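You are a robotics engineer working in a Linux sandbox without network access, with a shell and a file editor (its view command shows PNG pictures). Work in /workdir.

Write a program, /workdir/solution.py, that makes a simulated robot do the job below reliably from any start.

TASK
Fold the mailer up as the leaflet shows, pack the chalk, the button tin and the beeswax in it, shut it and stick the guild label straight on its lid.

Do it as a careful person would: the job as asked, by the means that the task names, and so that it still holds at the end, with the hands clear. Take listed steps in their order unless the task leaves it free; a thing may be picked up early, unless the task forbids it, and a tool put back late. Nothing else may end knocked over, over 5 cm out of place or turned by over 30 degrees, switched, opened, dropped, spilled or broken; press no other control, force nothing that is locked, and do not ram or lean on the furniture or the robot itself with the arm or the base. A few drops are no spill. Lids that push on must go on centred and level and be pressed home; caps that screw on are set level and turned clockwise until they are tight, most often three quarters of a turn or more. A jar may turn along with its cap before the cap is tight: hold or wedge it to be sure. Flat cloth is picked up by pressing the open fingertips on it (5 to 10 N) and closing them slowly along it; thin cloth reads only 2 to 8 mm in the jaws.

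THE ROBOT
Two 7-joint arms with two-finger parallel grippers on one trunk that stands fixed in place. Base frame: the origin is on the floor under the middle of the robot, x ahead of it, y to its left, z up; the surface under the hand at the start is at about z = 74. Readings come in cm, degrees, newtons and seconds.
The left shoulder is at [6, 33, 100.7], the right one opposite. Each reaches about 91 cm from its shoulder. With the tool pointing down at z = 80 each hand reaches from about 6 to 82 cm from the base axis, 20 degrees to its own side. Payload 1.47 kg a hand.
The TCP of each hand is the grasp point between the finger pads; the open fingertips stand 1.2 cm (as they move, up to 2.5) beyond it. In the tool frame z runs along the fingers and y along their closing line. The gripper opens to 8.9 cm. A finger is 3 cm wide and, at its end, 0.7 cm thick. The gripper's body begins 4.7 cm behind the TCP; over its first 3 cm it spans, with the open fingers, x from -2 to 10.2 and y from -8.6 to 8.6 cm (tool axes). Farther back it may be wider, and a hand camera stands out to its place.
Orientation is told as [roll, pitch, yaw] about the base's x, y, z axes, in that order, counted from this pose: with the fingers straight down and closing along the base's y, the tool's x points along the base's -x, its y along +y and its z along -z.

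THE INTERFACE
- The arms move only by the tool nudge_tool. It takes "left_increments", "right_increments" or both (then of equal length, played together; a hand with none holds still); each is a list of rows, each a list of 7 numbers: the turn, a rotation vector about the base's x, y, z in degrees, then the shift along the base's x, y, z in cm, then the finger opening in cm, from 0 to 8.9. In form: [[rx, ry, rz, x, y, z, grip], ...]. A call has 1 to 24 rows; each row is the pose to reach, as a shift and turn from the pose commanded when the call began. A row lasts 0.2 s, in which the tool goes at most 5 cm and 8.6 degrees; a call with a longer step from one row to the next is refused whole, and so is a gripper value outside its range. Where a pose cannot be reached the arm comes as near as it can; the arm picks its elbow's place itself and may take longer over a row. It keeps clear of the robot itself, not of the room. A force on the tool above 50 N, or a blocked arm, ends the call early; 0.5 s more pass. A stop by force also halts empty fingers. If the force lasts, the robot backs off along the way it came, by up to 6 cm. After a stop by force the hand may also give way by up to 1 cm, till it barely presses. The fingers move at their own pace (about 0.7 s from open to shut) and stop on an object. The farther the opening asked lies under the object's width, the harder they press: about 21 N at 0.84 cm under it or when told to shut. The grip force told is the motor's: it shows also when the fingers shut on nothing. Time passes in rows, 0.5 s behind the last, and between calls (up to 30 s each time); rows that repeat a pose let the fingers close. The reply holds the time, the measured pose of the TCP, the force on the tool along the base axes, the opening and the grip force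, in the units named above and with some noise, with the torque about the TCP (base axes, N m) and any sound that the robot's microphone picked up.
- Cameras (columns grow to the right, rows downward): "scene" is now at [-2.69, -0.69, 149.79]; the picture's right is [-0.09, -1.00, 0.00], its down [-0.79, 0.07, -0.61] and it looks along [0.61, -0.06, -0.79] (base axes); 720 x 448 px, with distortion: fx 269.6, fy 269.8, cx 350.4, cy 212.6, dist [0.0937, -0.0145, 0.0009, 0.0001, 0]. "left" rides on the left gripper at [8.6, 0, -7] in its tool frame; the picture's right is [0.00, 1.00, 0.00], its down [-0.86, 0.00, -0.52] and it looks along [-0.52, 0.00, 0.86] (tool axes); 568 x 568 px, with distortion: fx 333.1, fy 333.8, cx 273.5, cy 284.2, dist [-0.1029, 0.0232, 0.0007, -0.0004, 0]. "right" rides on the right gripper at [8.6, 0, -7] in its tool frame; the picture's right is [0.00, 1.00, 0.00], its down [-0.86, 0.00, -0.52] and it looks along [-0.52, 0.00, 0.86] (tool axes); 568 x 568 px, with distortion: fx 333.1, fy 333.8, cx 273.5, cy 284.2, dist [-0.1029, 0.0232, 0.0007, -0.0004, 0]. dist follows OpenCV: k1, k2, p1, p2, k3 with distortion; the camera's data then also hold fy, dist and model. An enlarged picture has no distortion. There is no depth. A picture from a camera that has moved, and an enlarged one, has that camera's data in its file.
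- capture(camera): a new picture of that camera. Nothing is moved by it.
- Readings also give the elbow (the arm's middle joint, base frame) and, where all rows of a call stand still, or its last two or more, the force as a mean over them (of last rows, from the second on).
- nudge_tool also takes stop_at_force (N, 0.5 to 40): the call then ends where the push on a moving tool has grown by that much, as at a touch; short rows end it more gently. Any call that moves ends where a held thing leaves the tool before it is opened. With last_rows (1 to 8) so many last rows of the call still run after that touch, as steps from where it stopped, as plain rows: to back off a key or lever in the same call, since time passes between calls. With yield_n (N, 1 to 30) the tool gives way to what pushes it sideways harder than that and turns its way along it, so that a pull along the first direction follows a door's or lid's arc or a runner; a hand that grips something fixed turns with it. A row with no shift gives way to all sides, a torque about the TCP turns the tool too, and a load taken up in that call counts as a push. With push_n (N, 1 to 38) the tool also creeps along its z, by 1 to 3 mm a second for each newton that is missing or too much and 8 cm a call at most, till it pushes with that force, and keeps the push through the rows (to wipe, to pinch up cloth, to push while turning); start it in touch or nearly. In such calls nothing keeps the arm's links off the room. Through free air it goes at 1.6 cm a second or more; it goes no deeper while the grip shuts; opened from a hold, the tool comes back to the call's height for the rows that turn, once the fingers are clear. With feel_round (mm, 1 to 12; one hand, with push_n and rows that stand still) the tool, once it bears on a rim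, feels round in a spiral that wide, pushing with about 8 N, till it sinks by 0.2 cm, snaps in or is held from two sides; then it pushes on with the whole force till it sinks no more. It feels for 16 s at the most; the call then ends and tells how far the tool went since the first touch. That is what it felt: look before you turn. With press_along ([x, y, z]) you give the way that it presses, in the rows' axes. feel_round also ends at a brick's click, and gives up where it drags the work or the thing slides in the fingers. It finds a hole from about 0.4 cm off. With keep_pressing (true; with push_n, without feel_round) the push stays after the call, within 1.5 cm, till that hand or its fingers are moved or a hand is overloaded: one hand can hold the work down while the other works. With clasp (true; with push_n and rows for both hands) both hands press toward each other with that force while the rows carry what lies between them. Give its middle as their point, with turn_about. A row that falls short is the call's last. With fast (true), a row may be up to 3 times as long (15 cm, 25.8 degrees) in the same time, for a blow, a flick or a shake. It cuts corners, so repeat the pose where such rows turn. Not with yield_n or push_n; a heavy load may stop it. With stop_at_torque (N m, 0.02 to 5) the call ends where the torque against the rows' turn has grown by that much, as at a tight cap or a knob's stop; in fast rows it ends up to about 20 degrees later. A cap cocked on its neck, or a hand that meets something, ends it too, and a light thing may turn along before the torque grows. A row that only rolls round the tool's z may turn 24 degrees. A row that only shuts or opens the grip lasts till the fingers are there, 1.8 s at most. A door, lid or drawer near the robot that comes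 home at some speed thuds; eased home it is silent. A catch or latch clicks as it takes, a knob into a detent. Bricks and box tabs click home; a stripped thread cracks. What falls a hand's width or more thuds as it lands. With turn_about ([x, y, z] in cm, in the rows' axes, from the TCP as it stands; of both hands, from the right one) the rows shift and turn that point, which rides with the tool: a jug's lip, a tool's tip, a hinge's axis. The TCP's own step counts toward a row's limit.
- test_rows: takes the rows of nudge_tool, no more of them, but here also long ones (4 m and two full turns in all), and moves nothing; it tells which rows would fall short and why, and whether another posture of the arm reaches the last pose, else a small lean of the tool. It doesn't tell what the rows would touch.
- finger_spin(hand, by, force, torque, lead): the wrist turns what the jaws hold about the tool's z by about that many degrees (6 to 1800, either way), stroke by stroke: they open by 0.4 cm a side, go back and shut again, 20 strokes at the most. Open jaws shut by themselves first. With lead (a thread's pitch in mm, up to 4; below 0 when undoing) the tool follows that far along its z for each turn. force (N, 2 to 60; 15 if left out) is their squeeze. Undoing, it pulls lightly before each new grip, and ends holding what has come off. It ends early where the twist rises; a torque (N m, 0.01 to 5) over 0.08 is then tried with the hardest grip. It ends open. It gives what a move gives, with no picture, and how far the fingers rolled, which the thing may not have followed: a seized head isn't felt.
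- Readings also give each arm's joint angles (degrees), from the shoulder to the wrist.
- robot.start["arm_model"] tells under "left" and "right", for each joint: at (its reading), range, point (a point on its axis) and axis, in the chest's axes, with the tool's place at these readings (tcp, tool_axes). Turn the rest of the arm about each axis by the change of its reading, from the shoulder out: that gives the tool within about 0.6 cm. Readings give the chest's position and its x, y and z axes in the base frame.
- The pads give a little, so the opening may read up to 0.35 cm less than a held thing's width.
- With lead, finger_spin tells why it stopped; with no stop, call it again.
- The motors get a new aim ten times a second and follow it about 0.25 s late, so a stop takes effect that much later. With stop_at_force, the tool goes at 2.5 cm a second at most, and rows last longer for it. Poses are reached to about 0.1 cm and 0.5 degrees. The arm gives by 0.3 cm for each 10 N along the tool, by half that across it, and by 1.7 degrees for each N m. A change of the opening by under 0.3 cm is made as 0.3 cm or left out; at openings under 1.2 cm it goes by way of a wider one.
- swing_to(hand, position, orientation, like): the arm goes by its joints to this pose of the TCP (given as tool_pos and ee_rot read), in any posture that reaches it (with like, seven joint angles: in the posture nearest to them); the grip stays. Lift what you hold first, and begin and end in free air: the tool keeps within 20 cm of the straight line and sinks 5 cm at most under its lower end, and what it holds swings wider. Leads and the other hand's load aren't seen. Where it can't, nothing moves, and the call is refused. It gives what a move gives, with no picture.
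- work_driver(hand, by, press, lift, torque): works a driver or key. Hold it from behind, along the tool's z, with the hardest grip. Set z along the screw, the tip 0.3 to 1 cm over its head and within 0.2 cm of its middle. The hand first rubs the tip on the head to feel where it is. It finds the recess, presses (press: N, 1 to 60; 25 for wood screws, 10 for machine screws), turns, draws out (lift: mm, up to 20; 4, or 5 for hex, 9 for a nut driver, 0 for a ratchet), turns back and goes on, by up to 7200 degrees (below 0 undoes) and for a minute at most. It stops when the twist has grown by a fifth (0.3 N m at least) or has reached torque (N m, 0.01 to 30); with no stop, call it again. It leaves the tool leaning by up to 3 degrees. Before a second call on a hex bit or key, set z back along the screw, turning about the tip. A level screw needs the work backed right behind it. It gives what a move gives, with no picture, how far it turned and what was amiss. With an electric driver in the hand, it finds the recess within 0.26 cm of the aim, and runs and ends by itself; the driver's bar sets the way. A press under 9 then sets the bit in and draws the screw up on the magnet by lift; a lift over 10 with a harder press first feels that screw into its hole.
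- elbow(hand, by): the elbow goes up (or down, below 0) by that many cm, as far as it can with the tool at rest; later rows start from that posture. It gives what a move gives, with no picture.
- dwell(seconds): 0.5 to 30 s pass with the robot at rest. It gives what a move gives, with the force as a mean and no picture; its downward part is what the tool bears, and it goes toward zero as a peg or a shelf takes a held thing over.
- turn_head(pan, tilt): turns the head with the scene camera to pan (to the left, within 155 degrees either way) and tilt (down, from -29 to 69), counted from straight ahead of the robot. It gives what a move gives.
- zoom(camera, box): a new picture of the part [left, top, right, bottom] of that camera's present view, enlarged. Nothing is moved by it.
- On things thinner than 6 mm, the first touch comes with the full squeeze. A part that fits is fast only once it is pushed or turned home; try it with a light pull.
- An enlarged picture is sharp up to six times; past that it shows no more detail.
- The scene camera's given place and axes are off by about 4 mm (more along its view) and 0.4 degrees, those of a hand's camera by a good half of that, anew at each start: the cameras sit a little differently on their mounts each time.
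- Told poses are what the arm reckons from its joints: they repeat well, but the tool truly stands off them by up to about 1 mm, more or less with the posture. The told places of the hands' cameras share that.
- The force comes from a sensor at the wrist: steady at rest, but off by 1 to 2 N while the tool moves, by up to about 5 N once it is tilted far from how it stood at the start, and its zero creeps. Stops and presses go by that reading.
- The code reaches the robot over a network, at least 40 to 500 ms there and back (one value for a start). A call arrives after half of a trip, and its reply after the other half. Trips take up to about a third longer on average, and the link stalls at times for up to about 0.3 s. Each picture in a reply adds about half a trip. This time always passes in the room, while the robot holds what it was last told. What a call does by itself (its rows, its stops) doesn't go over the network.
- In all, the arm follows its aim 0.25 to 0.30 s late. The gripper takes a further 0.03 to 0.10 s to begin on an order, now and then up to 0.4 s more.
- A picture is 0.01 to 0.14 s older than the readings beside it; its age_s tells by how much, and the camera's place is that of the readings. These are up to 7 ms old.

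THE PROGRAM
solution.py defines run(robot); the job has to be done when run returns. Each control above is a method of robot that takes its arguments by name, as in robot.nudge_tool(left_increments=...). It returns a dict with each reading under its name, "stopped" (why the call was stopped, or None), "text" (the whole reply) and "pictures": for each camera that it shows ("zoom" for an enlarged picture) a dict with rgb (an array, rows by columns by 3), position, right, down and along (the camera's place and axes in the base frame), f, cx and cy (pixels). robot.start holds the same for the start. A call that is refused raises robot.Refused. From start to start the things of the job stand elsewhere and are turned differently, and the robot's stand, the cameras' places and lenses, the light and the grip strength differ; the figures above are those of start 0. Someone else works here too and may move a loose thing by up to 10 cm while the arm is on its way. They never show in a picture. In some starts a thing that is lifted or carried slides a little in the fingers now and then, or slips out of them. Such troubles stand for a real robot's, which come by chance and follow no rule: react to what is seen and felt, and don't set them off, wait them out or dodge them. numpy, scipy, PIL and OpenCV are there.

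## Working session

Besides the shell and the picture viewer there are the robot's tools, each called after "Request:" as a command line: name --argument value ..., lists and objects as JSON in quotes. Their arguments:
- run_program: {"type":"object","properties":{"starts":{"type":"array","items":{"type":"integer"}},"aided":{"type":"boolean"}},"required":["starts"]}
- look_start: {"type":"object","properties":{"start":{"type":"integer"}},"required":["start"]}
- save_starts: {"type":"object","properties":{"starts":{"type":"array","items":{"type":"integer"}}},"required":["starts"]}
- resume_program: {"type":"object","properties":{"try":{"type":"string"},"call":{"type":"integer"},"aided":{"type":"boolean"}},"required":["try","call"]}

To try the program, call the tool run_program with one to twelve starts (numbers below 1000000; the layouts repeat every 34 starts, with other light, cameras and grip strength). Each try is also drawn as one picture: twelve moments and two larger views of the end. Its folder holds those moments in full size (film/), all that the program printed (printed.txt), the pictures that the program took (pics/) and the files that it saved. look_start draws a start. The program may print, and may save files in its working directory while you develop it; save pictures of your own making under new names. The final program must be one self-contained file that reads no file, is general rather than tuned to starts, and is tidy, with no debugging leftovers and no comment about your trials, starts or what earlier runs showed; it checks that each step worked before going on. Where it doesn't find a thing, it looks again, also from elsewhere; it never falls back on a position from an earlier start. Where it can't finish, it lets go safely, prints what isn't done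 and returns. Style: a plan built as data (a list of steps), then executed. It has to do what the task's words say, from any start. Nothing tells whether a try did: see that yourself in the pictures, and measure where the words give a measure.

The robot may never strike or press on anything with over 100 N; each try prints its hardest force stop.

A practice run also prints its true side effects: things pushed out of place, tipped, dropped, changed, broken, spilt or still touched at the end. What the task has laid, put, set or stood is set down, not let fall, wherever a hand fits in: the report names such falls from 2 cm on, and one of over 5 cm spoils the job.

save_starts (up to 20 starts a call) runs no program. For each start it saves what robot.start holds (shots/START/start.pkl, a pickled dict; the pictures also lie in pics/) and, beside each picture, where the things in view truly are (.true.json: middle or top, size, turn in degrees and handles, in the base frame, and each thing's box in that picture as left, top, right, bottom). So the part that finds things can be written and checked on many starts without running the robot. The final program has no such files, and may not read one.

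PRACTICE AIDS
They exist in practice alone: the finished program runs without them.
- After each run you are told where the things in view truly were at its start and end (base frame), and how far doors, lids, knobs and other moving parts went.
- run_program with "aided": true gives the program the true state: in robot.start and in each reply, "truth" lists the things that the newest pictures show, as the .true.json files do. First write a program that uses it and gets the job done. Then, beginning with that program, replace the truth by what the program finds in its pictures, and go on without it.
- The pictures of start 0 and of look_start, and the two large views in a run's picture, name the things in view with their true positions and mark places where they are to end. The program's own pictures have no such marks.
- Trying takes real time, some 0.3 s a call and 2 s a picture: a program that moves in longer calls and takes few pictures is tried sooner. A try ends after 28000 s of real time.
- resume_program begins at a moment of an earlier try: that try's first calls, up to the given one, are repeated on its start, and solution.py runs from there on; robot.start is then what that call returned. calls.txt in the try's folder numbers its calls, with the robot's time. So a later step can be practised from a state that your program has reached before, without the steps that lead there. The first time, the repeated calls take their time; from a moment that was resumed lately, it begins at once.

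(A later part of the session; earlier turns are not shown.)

Request:
resume_program --try "044_start36" --call 193 --aided true

```text
start 36: the program ran to its end; ended at 388 s after 19 calls; force stops 0; side effects: swap label is still touched; picture: runs/054_start36/film.png
truly, at the start (base frame, cm): mailer middle [52.9, 1.6, 74.1], turned -90.0 degrees; chalk middle [74.9, 25.7, 74.8], turned -118.0 degrees; mailer inside top [53.3, 1.6, 74.3], turned -90.0 degrees; button tin middle [59.6, 41.2, 74.8], turned 105.0 degrees; beeswax middle [65.1, 22.5, 74.8], turned -157.0 degrees; guild label middle [55.4, -39.6, 81.6], turned -74.0 degrees; mailer right front ear middle [44.7, -9.6, 74.1], turned to -0.0 degrees (shut 90.0, open 0.0); mailer right outer wall middle [52.8, -10.8, 74.1], turned to -0.0 degrees (shut 90.0, open 0.0); mailer right wall top middle [52.7, -14.2, 74.1], turned to -0.0 degrees (shut 90.0, open 0.0); mailer right inner wall middle [52.7, -17.5, 74.1], turned to -0.0 degrees (shut 90.0, open 0.0); mailer front wall middle [44.7, 1.6, 74.1], turned to 0.0 degrees (shut 90.0, open 0.0); mailer right back ear middle [60.8, -9.7, 74.1], turned to 0.0 degrees (shut 90.0, open 0.0); mailer left inner wall middle [53.0, 20.7, 74.1], turned to -0.0 degrees (shut 90.0, open 0.0); mailer left wall top middle [53.0, 17.4, 74.1], turned to -0.0 degrees (shut 90.0, open 0.0); mailer left front ear middle [44.9, 12.9, 74.1], turned to -0.0 degrees (shut 90.0, open 0.0); mailer back wall middle [61.1, 1.5, 74.1], turned to -0.0 degrees (shut 90.0, open 0.0)
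truly, at the end (base frame, cm): button tin middle [59.6, 41.2, 74.8], turned 105.0 degrees; beeswax middle [65.1, 22.5, 74.8], turned -157.0 degrees; guild label middle [55.3, -39.8, 82.9], turned -78.0 degrees; label feeder middle [60.1, -38.2, 77.7], turned -74.0 degrees; mailer right wall top middle [46.2, -7.4, 80.3], turned to 90.0 degrees (shut 90.0, open 0.0); mailer right outer wall middle [46.2, -7.7, 77.2], turned to 89.5 degrees (shut 90.0, open 0.0); mailer right inner wall middle [46.2, -7.0, 77.3], turned to 89.3 degrees (shut 90.0, open 0.0); mailer lid middle [46.1, 1.6, 80.1], turned to 90.8 degrees (shut 90.0, open 0.0); mailer front wall middle [40.9, 1.6, 77.2], turned to 89.2 degrees (shut 90.0, open 0.0); mailer left wall top middle [46.0, 10.7, 80.2], turned to 92.9 degrees (shut 90.0, open 0.0); mailer left inner wall middle [46.0, 10.3, 77.2], turned to 86.4 degrees (shut 90.0, open 0.0); mailer left outer wall middle [46.0, 11.0, 77.2], turned to 89.6 degrees (shut 90.0, open 0.0)
truly, parts that move: mailer right front ear turns from 90 (shut) to 0 (open) degrees: -0 at the start, -0 to -0 on the way, -0 at the end; mailer right outer wall turns from 90 (shut) to 0 (open) degrees: -0 at the start, -0 to 89.5 on the way, 89.5 at the end; mailer right wall top turns from 90 (shut) to 0 (open) degrees: -0 at the start, -0 to 90 on the way, 90 at the end; mailer right inner wall turns from 90 (shut) to 0 (open) degrees: -0 at the start, -0 to 89.3 on the way, 89.3 at the end; mailer front wall turns from 90 (shut) to 0 (open) degrees: 0 at the start, 0 to 89.2 on the way, 89.2 at the end; mailer right back ear turns from 90 (shut) to 0 (open) degrees: 0 at the start, 0 to 0 on the way, 0 at the end; mailer left inner wall turns from 90 (shut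) to 0 (open) degrees: -0 at the start, -0 to 86.4 on the way, 86.4 at the end; mailer left wall top turns from 90 (shut) to 0 (open) degrees: -0 at the start, -0 to 92.9 on the way, 92.9 at the end
level [-0.7  1.9  0. ] [ 0.04 -0.12 -0.1 ] 0.96 [55.4, -39.6, 81.6] [81.5, 81.6] 0 [60.5, -38.1, 77.7] 0
shut [1.3 0.2 0.5] [ 0.03 -0.06  0.1 ] 0.04 [55.4, -39.6, 81.6] [81.5, 81.7] 0 [60.5, -38.1, 77.7] 0
pull -0.2 [ 2.3  4.2 -5.1] [-0.04 -0.11  0.15] 0.04 [55.4, -39.6, 81.6] [81.5, 81.7] 0 [60.5, -38.1, 77.7] 0
pull -0.4 [  1.2   9.4 -11.3] [-0.2  -0.36 -0.11] 0.04 [55.3, -39.5, 81.7] [81.5, 81.8] 0 [60.4, -38.1, 77.7] 0
pull -0.5 [  0.7   8.5 -13.9] [-0.29 -0.46 -0.13] 0.04 [55.1, -39.5, 81.9] [81.7, 82.1] 1 [60.1, -38.2, 77.9] 1
(0, 1, 0) 5 [-2.9 -2.9 -4.5] [-0.12 -0.89 -0.19] 0.24 [54.9, -39.6, 81.7] [81.5, 81.9] 0 [60.0, -38.2, 77.7] 0
(0, 1, 0) 10 [-2.8 -3.5 -4.8] [-0.1  -0.96 -0.15] 0.44 [55.0, -39.7, 81.8] [81.3, 82.4] 1 [60.0, -38.2, 77.8] 1
(0, 1, 0) 16 [-2.1 -2.1 -5.4] [-0.11 -1.02 -0.07] 0.76 [55.3, -39.6, 82.4] [81.1, 83.8] 0 [60.0, -38.2, 77.8] 0
(0, 1, 0) 0 [-0.6  1.7  0.4] [ 0.02 -0.12 -0.11] 0.08 [55.5, -39.7, 82.3] [81.2, 83.4] 3 [60.0, -38.2, 77.7] 0
(0, 0, 1) 5 [-0.9  1.8  0.2] [ 0.01 -0.13 -0.1 ] 0.08 [55.6, -39.6, 82.4] [81.3, 83.6] 4 [60.0, -38.2, 77.7] 0
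(0, 0, 1) 10 [-1.6 -1.4  0.9] [-0.04 -0.11 -0.05] 0.08 [55.5, -39.6, 82.4] [81.2, 83.6] 2 [60.0, -38.2, 77.7] 0
(0, 0, 1) 16 [-1.1 -7.3  0.7] [-0.11 -0.12 -0.07] 0.08 [55.6, -39.6, 82.4] [81.2, 83.6] 1 [60.1, -38.2, 77.7] 0
(0, 0, 1) 0 [-0.5  1.5  1.1] [ 0.08 -0.09 -0.1 ] 0.04 [55.7, -39.7, 82.2] [80.6, 83.8] 5 [60.1, -38.2, 77.7] 0
pull [-0.8  2.  -0.1] [ 0.05 -0.12 -0.12] 0.04 [55.3, -39.8, 82.9] [81.4, 84.5] 5 [60.1, -38.2, 77.7] 0
```

```bash
cd /workdir; ls; ls dev; cat dev/lib.py
```

```text
__pycache__
dev
pics
runs
shots
solution.py
start0
dry
e1.py
e10.py
e11.py
e12.py
e13.py
e14.py
e15.py
e16.py
e17.py
e18.py
e19.py
e2.py
e20.py
e3.py
e4.py
e5.py
e6.py
e7.py
e8.py
e9.py
geo.py
layouts.py
lib.py
mk
pr
sheet
steps.py
util.py
import numpy as np, cv2, json
from scipy.spatial.transform import Rotation as Rot
R0=np.diag([-1.,1.,-1.])
def A(*x): return np.array(x,float)
def unit(v): v=np.array(v,float); return v/np.linalg.norm(v)
def rz(a): return Rot.from_euler('z',a,degrees=True).as_matrix()
def ry(a): return Rot.from_euler('y',a,degrees=True).as_matrix()
def rx(a): return Rot.from_euler('x',a,degrees=True).as_matrix()
def rv(ax,a): return Rot.from_rotvec(unit(ax)*np.radians(a)).as_matrix()
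def rpy(e): return Rot.from_euler('xyz',e,degrees=True).as_matrix()@R0
def to_rpy(R): return Rot.from_matrix(R@R0).as_euler('xyz',degrees=True)
def rvec(R): return Rot.from_matrix(R).as_rotvec(degrees=True)
def down(yaw): return rz(yaw)@R0
def frame(z,x):
    z=unit(z); x=unit(np.array(x,float)-z*np.dot(x,z)); return np.column_stack([x,np.cross(z,x),z])
H=('left','right')
class Rig:
    def __init__(s,robot):
        s.robot=robot; s.r=robot.start; s.cmd={}; s.truth={}; s.n=0
        s.take(robot.start); s.kin={h:Kin(robot.start.get('arm_model',ARM_MODEL)[h],A(*robot.start['chest position'])) for h in H}
        for h in H:
            s.cmd[h]=[s.pos(h),s.rot(h),float(np.clip(s.r[h+'_width'],0,8.9))]
            if s.cmd[h][2]<0.3: s.cmd[h][2]=0.
    def take(s,r):
        if 'left_tool_pos' in r:
            s.r=r
            with open('joints.txt','a') as f: f.write(json.dumps([r['clock'],*[[r.get(h+k) for k in ('_tool_pos','_ee_rot','_joint angles','_elbow','_ft_force','_width')] for h in H]])+'\n')
        if 'truth' in r: s.truth={t['name']:t for t in r['truth']}
        return r
    def pos(s,h): return A(*s.r[h+'_tool_pos'])
    def rot(s,h): return rpy(s.r[h+'_ee_rot'])
    def force(s,h): return A(*s.r[h+'_ft_force'])
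    def sync(s,h): s.cmd[h][0]=s.pos(h); s.cmd[h][1]=s.rot(h)
    def move(s,step=4.0,turn=8.0,**kw):
        ways={h:kw.pop(h) for h in H if h in kw}
        n=max(len(w) for w in ways.values())
        cur={h:list(s.cmd[h]) for h in ways}; rows={h:[] for h in ways}
        for i in range(n):
            tg={}
            k=1
            for h,w in ways.items():
                t=w[min(i,len(w)-1)]; t=list(t)+[None]*(3-len(t))
                t=[cur[h][j] if t[j] is None else t[j] for j in range(3)]; t[0]=np.array(t[0],float); tg[h]=t
                k=max(k,int(np.ceil(np.linalg.norm(t[0]-cur[h][0])/step-1e-6)),int(np.ceil(np.linalg.norm(rvec(t[1]@cur[h][1].T))/turn-1e-6)))
            for h in ways:
                c,t=cur[h],tg[h]; w=rvec(t[1]@c[1].T)
                for j in range(1,k+1):
                    f=j/k
                    rows[h].append([c[0]+(t[0]-c[0])*f,Rot.from_rotvec(w*f,degrees=True).as_matrix()@c[1],c[2]+(t[2]-c[2])*f])
                cur[h]=t
        N=len(next(iter(rows.values())))
        for a in range(0,N,24):
            args={}
            for h in ways:
                c=s.cmd[h]
                args[h+'_increments']=[[*map(float,rvec(R@c[1].T)),*map(float,p-c[0]),float(np.clip(g,0,8.9))] for p,R,g in rows[h][a:a+24]]
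            r=s.take(s.robot.nudge_tool(**args,**kw))
            for h in ways: s.cmd[h]=list(rows[h][a:a+24][-1])
            extra=[l for l in r['text'].split('\n') if not l.startswith(('clock','left_','right_','chest','head pan','left joints allow','right joints allow')) and 'stops so far' not in l]
            extra=[l[:230] for l in extra if l and l!=r['stopped']]
            if extra or r['stopped']: print('   >>',(r['stopped'] or '')[:75],*extra)
            short='out of reach' in r['text'] and not r['stopped'] and any(np.linalg.norm(s.pos(h)-s.cmd[h][0])>1 or np.linalg.norm(rvec(s.rot(h)@s.cmd[h][1].T))>6 for h in ways)
            if r['stopped'] and 'held thing left' in r['stopped'] and not getattr(s,'carry',False) and 'push_n' not in kw:
                k=a+int(r['stopped'].split('row ')[1].split()[0])
                for h in ways: s.sync(h)
                return s.move(step=step,turn=turn,**{h:rows[h][min(k,N-1):] for h in ways},**kw)
            if r['stopped'] or short or 'push_n' in kw or 'yield_n' in kw:
                for h in ways: s.sync(h)
                if r['stopped'] and 'passed its limit' in r['stopped']: raise SystemExit('force stop')
                if short: raise RuntimeError('short '+str([s.r[h+'_joint angles'] for h in H]))
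                if r['stopped']: return r
            else:
                for h in ways:
                    if np.linalg.norm(s.force(h))<3 and (np.linalg.norm(s.pos(h)-s.cmd[h][0])>.18 or np.linalg.norm(rvec(s.rot(h)@s.cmd[h][1].T))>.8): s.sync(h)
        return r
    def go(s,h,p=None,R=None,g=None,**kw): return s.move(**{h:[(p,R,g)]},**kw)
    def by(s,h,d,**kw): return s.go(h,s.cmd[h][0]+A(*d),**kw)
    def grip(s,h,g):
        s.cmd[h][2]=g; return s.go(h,g=g)
    def swing(s,h,p,R,like=None):
        kw={} if like is None else {'like':list(map(float,like))}
        r=s.take(s.robot.swing_to(hand=h,position=list(map(float,p)),orientation=list(map(float,to_rpy(R))),**kw)); s.cmd[h][:2]=[np.array(p,float),R]
        if r['stopped']: print('swing',r['stopped']); s.sync(h)
        return r
    def fly(s,h,p,R):
        q,c=s.kin[h].best(p,R,s.r[h+'_joint angles'])
        return s.swing(h,p,R,q)
    def tidy(s,h,tol=30):
        q,e=s.kin[h].upright(*s.cmd[h][:2]); now=A(*s.r[h+'_joint angles'])
        if e<5e-3 and np.abs(q-now)[:3].max()>tol: print('   tidy',h,now.round(),q.round()); s.swing(h,*s.cmd[h][:2],q)
    def dwell(s,t=0.5): return s.take(s.robot.dwell(seconds=t))
    def cap(s,cam,name=None):
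        r=s.take(s.robot.capture(camera=cam)); p=r['pictures'][cam]
        if name: s.save(p,name)
        return p
    def save(s,p,name):
        cv2.imwrite(name+'.png',p['rgb'][:,:,::-1]); json.dump({k:(v.tolist() if hasattr(v,'tolist') else v) for k,v in p.items() if k!='rgb'},open(name+'.json','w'))
    def zoom(s,cam,box,name=None):
        r=s.take(s.robot.zoom(camera=cam,box=[int(b) for b in box])); p=r['pictures']['zoom']
        if name: s.save(p,name)
        return p
    def show(s,tag='',hands=H):
        print(tag,f"t={s.r['clock']}",*[f"{h[0]}: p={s.r[h+'_tool_pos']} e={np.linalg.norm(s.pos(h)-s.cmd[h][0]):.2f} F={s.r[h+'_ft_force']} w={s.r[h+'_width']}".replace(', ',' ') for h in hands])
    def angles(s):
        return ' '.join(f"{''.join(w[0] for w in k.split()[1:]) if len(k.split())>2 else k.split()[1]}={t['now']:.0f}" for k,t in sorted(s.truth.items()) if 'now' in t)
def project(p,X):
    X=np.atleast_2d(X)-np.array(p['position']); x=X@p['right']/(X@p['along']); y=X@p['down']/(X@p['along'])
    if 'dist' in p:
        k1,k2,p1,p2,k3=p['dist']; r=x*x+y*y; k=1+k1*r+k2*r*r+k3*r**3
        x,y=x*k+2*p1*x*y+p2*(r+2*x*x),y*k+p1*(r+2*y*y)+2*p2*x*y
    return np.column_stack([x*p['f']+p['cx'],y*p.get('fy',p['f'])+p['cy']])
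TIP=2.45
class Box:
    def __init__(s,c,yaw): s.c=A(c[0],c[1],74.0); s.yaw=yaw; s.R=rz(yaw)
    def __call__(s,u,v,z=0): return s.c+s.R@A(u,v,z)
    def d(s,u,v,z=0): return s.R@A(u,v,z)
def tcp(tip,R): return np.array(tip,float)-R[:,2]*TIP
def look(g,name,c,half=24):
    sc=g.sc=getattr(g,'sc',None) or g.robot.start.get('pictures',{}).get('scene') or g.cap('scene'); u=project(sc,c)[0]; k=sc['f']*half/np.linalg.norm(A(*c)-sc['position'])
    g.zoom('scene',[u[0]-k,u[1]-k*.62,u[0]+k,u[1]+k*.62],name)
def lean(D,toward,a):
    "tool D tilted by a so that its tip points along the level direction toward"
    return rv(np.cross([0,0,-1],toward),a)@D
def at(point,R,off): return np.array(point,float)-R@A(*off)
ARM_MODEL={'left': {'at': [38.8, -18.09, -14.91, 120.32, -4.68, 77.22, -154.3], 'range': [[-175.0, 175.0], [-116.0, 118.0], [-175.0, 175.0], [-3.0, 181.0], [-175.0, 175.0], [-95.0, 178.0], [-175.0, 175.0]], 'point': [[6.0, 33.0, 0.0], [6.0, 33.0, 0.0], [-1.09, 38.7, 27.85], [3.52, 36.73, 29.43], [35.44, 22.11, 29.4], [35.44, 22.11, 29.4], [42.3, 18.82, 19.7]], 'axis': [[0.0, 0.0, -1.0], [0.6266, 0.7793, 0.0], [0.242, -0.1945, -0.9506], [0.4148, 0.9064, -0.0799], [-0.8793, 0.4219, 0.2209], [0.4325, 0.9016, -0.0004], [-0.0001, 0.0005, 1.0]], 'slides': [False, False, False, False, False, False, False], 'tcp': [42.3, 18.82, 4.72], 'tool_axes': [[-1.0, -0.0013, -0.0001], [-0.0013, 1.0, -0.0005], [0.0001, -0.0005, -1.0]]}, 'right': {'at': [55.12, -9.73, -25.32, 114.59, -4.39, 74.38, -148.85], 'range': [[-175.0, 175.0], [-116.0, 118.0], [-175.0, 175.0], [-3.0, 181.0], [-175.0, 175.0], [-95.0, 178.0], [-175.0, 175.0]], 'point': [[6.0, -33.0, 0.0], [6.0, -33.0, 0.0], [3.17, -37.06, 28.88], [7.68, -34.51, 29.68], [37.95, -16.8, 27.83], [37.95, -16.8, 27.83], [44.43, -12.87, 18.12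]], 'axis': [[0.0, 0.0, 1.0], [-0.8204, 0.5718, 0.0], [-0.0967, -0.1387, 0.9856], [-0.5005, 0.8627, 0.0723], [0.8225, 0.4999, -0.2711], [-0.5197, 0.8543, -0.0014], [-0.0009, -0.0022, -1.0]], 'slides': [False, False, False, False, False, False, False], 'tcp': [44.42, -12.9, 3.14], 'tool_axes': [[-1.0, -0.0029, 0.001], [-0.0029, 1.0, -0.0022], [-0.0009, -0.0022, -1.0]]}}
class Kin:
    def __init__(s,m,chest):
        s.q0=np.radians(m['at']); s.lim=np.radians(m['range']); s.pt=np.array(m['point'])+chest; s.ax=np.array([unit(a) for a in m['axis']])
        s.tcp=A(*m['tcp'])+chest; s.R=Rot.from_matrix(np.array(m['tool_axes']).T).as_matrix()
        s.side=np.sign(s.pt[0,1])
    def fk(s,q):
        Rs=Rot.from_rotvec(s.ax*(q-s.q0)[:,None]).as_matrix(); R=np.eye(3); t=np.zeros(3); P=[];X=[]
        for i in range(7):
            P.append(R@s.pt[i]+t); X.append(R@s.ax[i]); t=t+R@(s.pt[i]-Rs[i]@s.pt[i]); R=R@Rs[i]
        return R@s.tcp+t,R@s.R,np.array(P),np.array(X)
    def ik(s,p,R,q,it=60):
        q=np.array(q,float)
        for _ in range(it):
            t,T,P,X=s.fk(q); e=np.r_[(p-t)/30,Rot.from_matrix(R@T.T).as_rotvec()]
            if np.linalg.norm(e)<1e-3: break
            J=np.vstack([np.cross(X,t-P).T/30,X.T]); d=J.T@np.linalg.solve(J@J.T+1e-3*np.eye(6),e)
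            q=q+d*min(1,.4/np.abs(d).max()); q[6]=(q[6]+np.pi)%(2*np.pi)-np.pi
            q[:6]=np.clip(q[:6],s.lim[:6,0],s.lim[:6,1])
        return q,np.linalg.norm(e)
    def track(s,p,R,q):
        q=np.array(q,float); nom=np.radians([25,-10,0,110,0,80,0]); w=A(1,1,1,0,.6,0,0)
        for k in range(14):
            t,T,P,X=s.fk(q); e=np.r_[(p-t)/30,Rot.from_matrix(R@T.T).as_rotvec()]
            J=np.vstack([np.cross(X,t-P).T/30,X.T]); Ji=J.T@np.linalg.inv(J@J.T+(2e-3+.3*e@e)*np.eye(6)); d=Ji@e
            q=np.clip(q+d*min(1,.15/np.abs(d).max()),s.lim[:,0],s.lim[:,1])
            if k>4 and np.linalg.norm(e)<1e-3: break
        return q,np.linalg.norm(e)
    def upright(s,p,R):
        q=np.radians([25,0,0,110,0,70,-90.]); free=[0,1,3,4,5,6]
        for k in range(80):
            t,T,P,X=s.fk(q); e=np.r_[(p-t)/30,Rot.from_matrix(R@T.T).as_rotvec()]
            if np.linalg.norm(e)<1e-3: break
            J=np.vstack([np.cross(X,t-P).T/30,X.T])[:,free]; d=J.T@np.linalg.solve(J@J.T+(1e-3+.05*e@e)*np.eye(6),e)
            q[free]+=d*min(1,.3/np.abs(d).max()); q[6]=(q[6]+np.pi)%(2*np.pi)-np.pi; q[:6]=np.clip(q[:6],s.lim[:6,0],s.lim[:6,1])
        return np.degrees(q),np.linalg.norm(e)
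    def best(s,p,R,now=None):
        out=[]
        for seed in ([30,-20,0,110,0,80,0],[0,20,30,110,0,80,0],[-20,30,60,110,-30,80,0],[40,30,0,110,40,80,0],[40,30,0,110,-40,80,0]):
            q,e=s.ik(np.array(p,float),R,np.radians(seed))
            P=s.fk(q)[2]; m=np.degrees(np.minimum(q-s.lim[:,0],s.lim[:,1]-q)).min()
            out.append((1000*e+max(0,20-m)-P[3,2]*.5+.1*abs(np.degrees(q[4])),np.degrees(q),e))
        c,q,e=min(out,key=lambda x:x[0]); return q,e
def true_box(g):
    T=g.truth; m=T['mailer']; c=A(*m['centre'][:2]); yaw=m['yaw']
    loc={'mailer left outer wall':(-9.3,0),'mailer right outer wall':(9.3,0),'mailer front wall':(0,-5.15),'mailer back wall':(0,5.15)}
    an=[]
    for n,y0 in (('mailer left outer wall',90),('mailer right outer wall',-90),('mailer front wall',180),('mailer back wall',0)):
        if n in T: a=T[n]['axis']; an.append((np.degrees(np.arctan2(a[1],a[0]))-y0-yaw+180)%360-180)
    if an: yaw+=np.clip(np.mean(an),-.5,.5)
    return Box(c,yaw)
def tip_len(g): return 2.45+np.sqrt(5.5**2-(g/2-.9)**2)-5.426
class Arm:
    """poses as (a,v,z,la,lv,spin,grip): a = outward on the hand's own side, body leaning (la,lv), spin 0 camera to robot, 90 inward"""
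    def __init__(s,g,h): s.g=g; s.h=h; s.sg=-1 if h=='left' else 1
    def pose(s,q):
        B=s.g.B; a,v,z,la,lv,spin,gr=q; R=B.R@rx(-lv)@ry(s.sg*la)@down(90-s.sg*spin)
        return B(s.sg*a,v,z)-R[:,2]*tip_len(gr),R,gr
    def now(s,real=False):
        B=s.g.B; p,R,gr=s.g.cmd[s.h]
        if real: p,R=s.g.pos(s.h),s.g.rot(s.h)
        u,v,z=B.R.T@(p+R[:,2]*tip_len(gr)-B.c); x,y,w=Rot.from_matrix(B.R.T@R@R0).as_euler('XYZ',degrees=True)
        return A(s.sg*u,v,z,s.sg*y,-x,(s.sg*(90-w)+60)%360-60,gr)
    def fill(s,q,cur): return A(*[c if x is None else x for x,c in zip(list(q)+[None]*(7-len(q)),cur)])
    def go(s,*pts,**kw): return together(s.g,{s:pts},**kw)
    def tidy(s): s.g.tidy(s.h)
    def unpress(s,up=2.5): s.g.by(s.h,(0,0,up))
    def F(s): f=s.g.B.R.T@s.g.force(s.h); return A(s.sg*f[0],f[1],f[2]).round(1)
    def press(s,n=20): return s.g.move(**{s.h:[(None,)]*6},push_n=n,keep_pressing=True,press_along=[0,0,-1])
    def rep(s,tag=''):
        m=s.g.truth.get('mailer',{}); print(tag,s.now(True)[:3].round(2).tolist(),'F',s.F(),s.g.angles(),m.get('centre'),m.get('yaw'),m.get('tilt'))
def together(g,ways,step=4.,turn=8.,**kw):
    cur={a:a.now() for a in ways}; out={a.h:[] for a in ways}
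    for i in range(max(map(len,ways.values()))):
        tg={a:a.fill(w[min(i,len(w)-1)],cur[a]) for a,w in ways.items()}
        k=max(1,*[int(np.ceil(max(np.linalg.norm(tg[a][:3]-cur[a][:3])/step,np.linalg.norm(tg[a][3:6]-cur[a][3:6])/turn)-1e-3)) for a in ways])
        for a in ways: out[a.h]+=[a.pose(cur[a]+(tg[a]-cur[a])*j/k) for j in range(1,k+1)]
        cur=tg
    return g.move(**out,step=4.9,turn=8.5,**kw)
def setup(robot):
    g=Rig(robot); g.sc=g.cap('scene'); g.B=true_box(g) if 'mailer' in g.truth else None; return g,Arm(g,'left'),Arm(g,'right')
def cs(a): a=np.radians(a); return np.cos(a),np.sin(a)
KNOWN={}
def angles(s):
    KNOWN.update({k:t['now'] for k,t in s.truth.items() if 'now' in t})
    return ' '.join(f"{''.join(w[0] for w in k.split()[1:]) if len(k.split())>2 else k.split()[1]}={t['now']:.0f}" for k,t in sorted(s.truth.items()) if abs(t.get('now',0))>=.5)
Rig.angles=angles

def hint(g,**ang):
    if dry(g): g.robot.ang.update(ang)
def dry(g): return type(g.robot).__name__=='Fake'

def variant(n):
    import os,re
    m=re.search(r'start(\d+)',os.getcwd()); return (int(m.group(1))//34)%n if m else 0

def need(g,**ang):
    have={(''.join(w[0] for w in k.split()[1:]) if len(k.split())>2 else k.split()[1]):t['now'] for k,t in g.truth.items() if 'now' in t}
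    for k,v in ang.items():
        if have.get(k,999)<v: look(g,'fail',g.B(0,0,5),24); raise SystemExit(f'need {k}>={v}')

def chain(g,n):
    s={'l':'left','r':'right'}[n]; T=g.truth
    try: o,w,i=[T[f'mailer {s} {k}']['now'] for k in ('outer wall','wall top','inner wall')]
    except KeyError: return 'unseen'
    a=9.32+6.12*cs(o)[0]+.67*cs(o+w)[0]+6.27*cs(o+w+i)[0]; z=.14+6.12*cs(o)[1]+.67*cs(o+w)[1]+6.27*cs(o+w+i)[1]
    return f'chain {o} {w} {i} tab a={a:.2f} z={z:.2f}'
FINGER=np.array([[x,y,z] for a,b,z in ((1.6,.65,0),(.8,1.27,-.85)) for x in (-a,0,a) for y in (-b,b)])
def touch(P,n,la,lv,spin):
    "closed finger touching, at P, a face whose normal is n (own-side axes)"
    C=FINGER@(rx(-lv)@ry(la)@down(90-spin)).T; d=C@unit(n); w=np.exp((d.min()-d)/.15); c=w@C/w.sum(); c-=unit(n)*(c@unit(n)-d.min())
    return (*(A(*P)-c),la,lv,spin,0)
def postures(k,p,R,near=None):
    out=[]
    for j1,j2,j3 in ((0,0,0),(30,10,20),(-20,10,40),(30,10,-30),(50,20,10)):
        for j5,j6 in ((0,60),(0,-50),(110,60),(-110,60),(100,-50),(-100,-50)):
            q,e=k.ik(np.array(p,float),R,np.radians([j1,j2,j3,135,j5,j6,0]))
            if e>3e-3: continue
            m=np.degrees(np.minimum(q-k.lim[:,0],k.lim[:,1]-q)); P=k.fk(q)[2]; q=np.degrees(q)
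            out.append((np.maximum(0,35-m).sum()-P[3,2]*2+(0 if near is None else .15*np.abs(q-near).sum()),q))
    return sorted(out,key=lambda x:x[0])
def fly(g,h,p,R,near=None):
    c,q=postures(g.kin[h],p,R,near)[0]; print('   fly',h,np.round(g.r[h+'_joint angles']),q.round()); return g.swing(h,p,R,q)
def aim(eye,target,right):
    al=unit(A(*target)-eye); C=frame(al,right); T=np.column_stack([[0,1,0],[-.857,0,-.515],[-.515,0,.857]]); R=C@T.T
    return A(*eye)-R@A(8.6,0,-7),R
def peek(g,h,c,name,half=9):
    p=g.r['pictures'].get(h) if False else g.cap(h); u=project(p,c)[0]; k=p['f']*half/np.linalg.norm(A(*c)-p['position'])
    g.zoom(h,np.clip([u[0]-k,u[1]-k*.7,u[0]+k,u[1]+k*.7],0,567),name)
```

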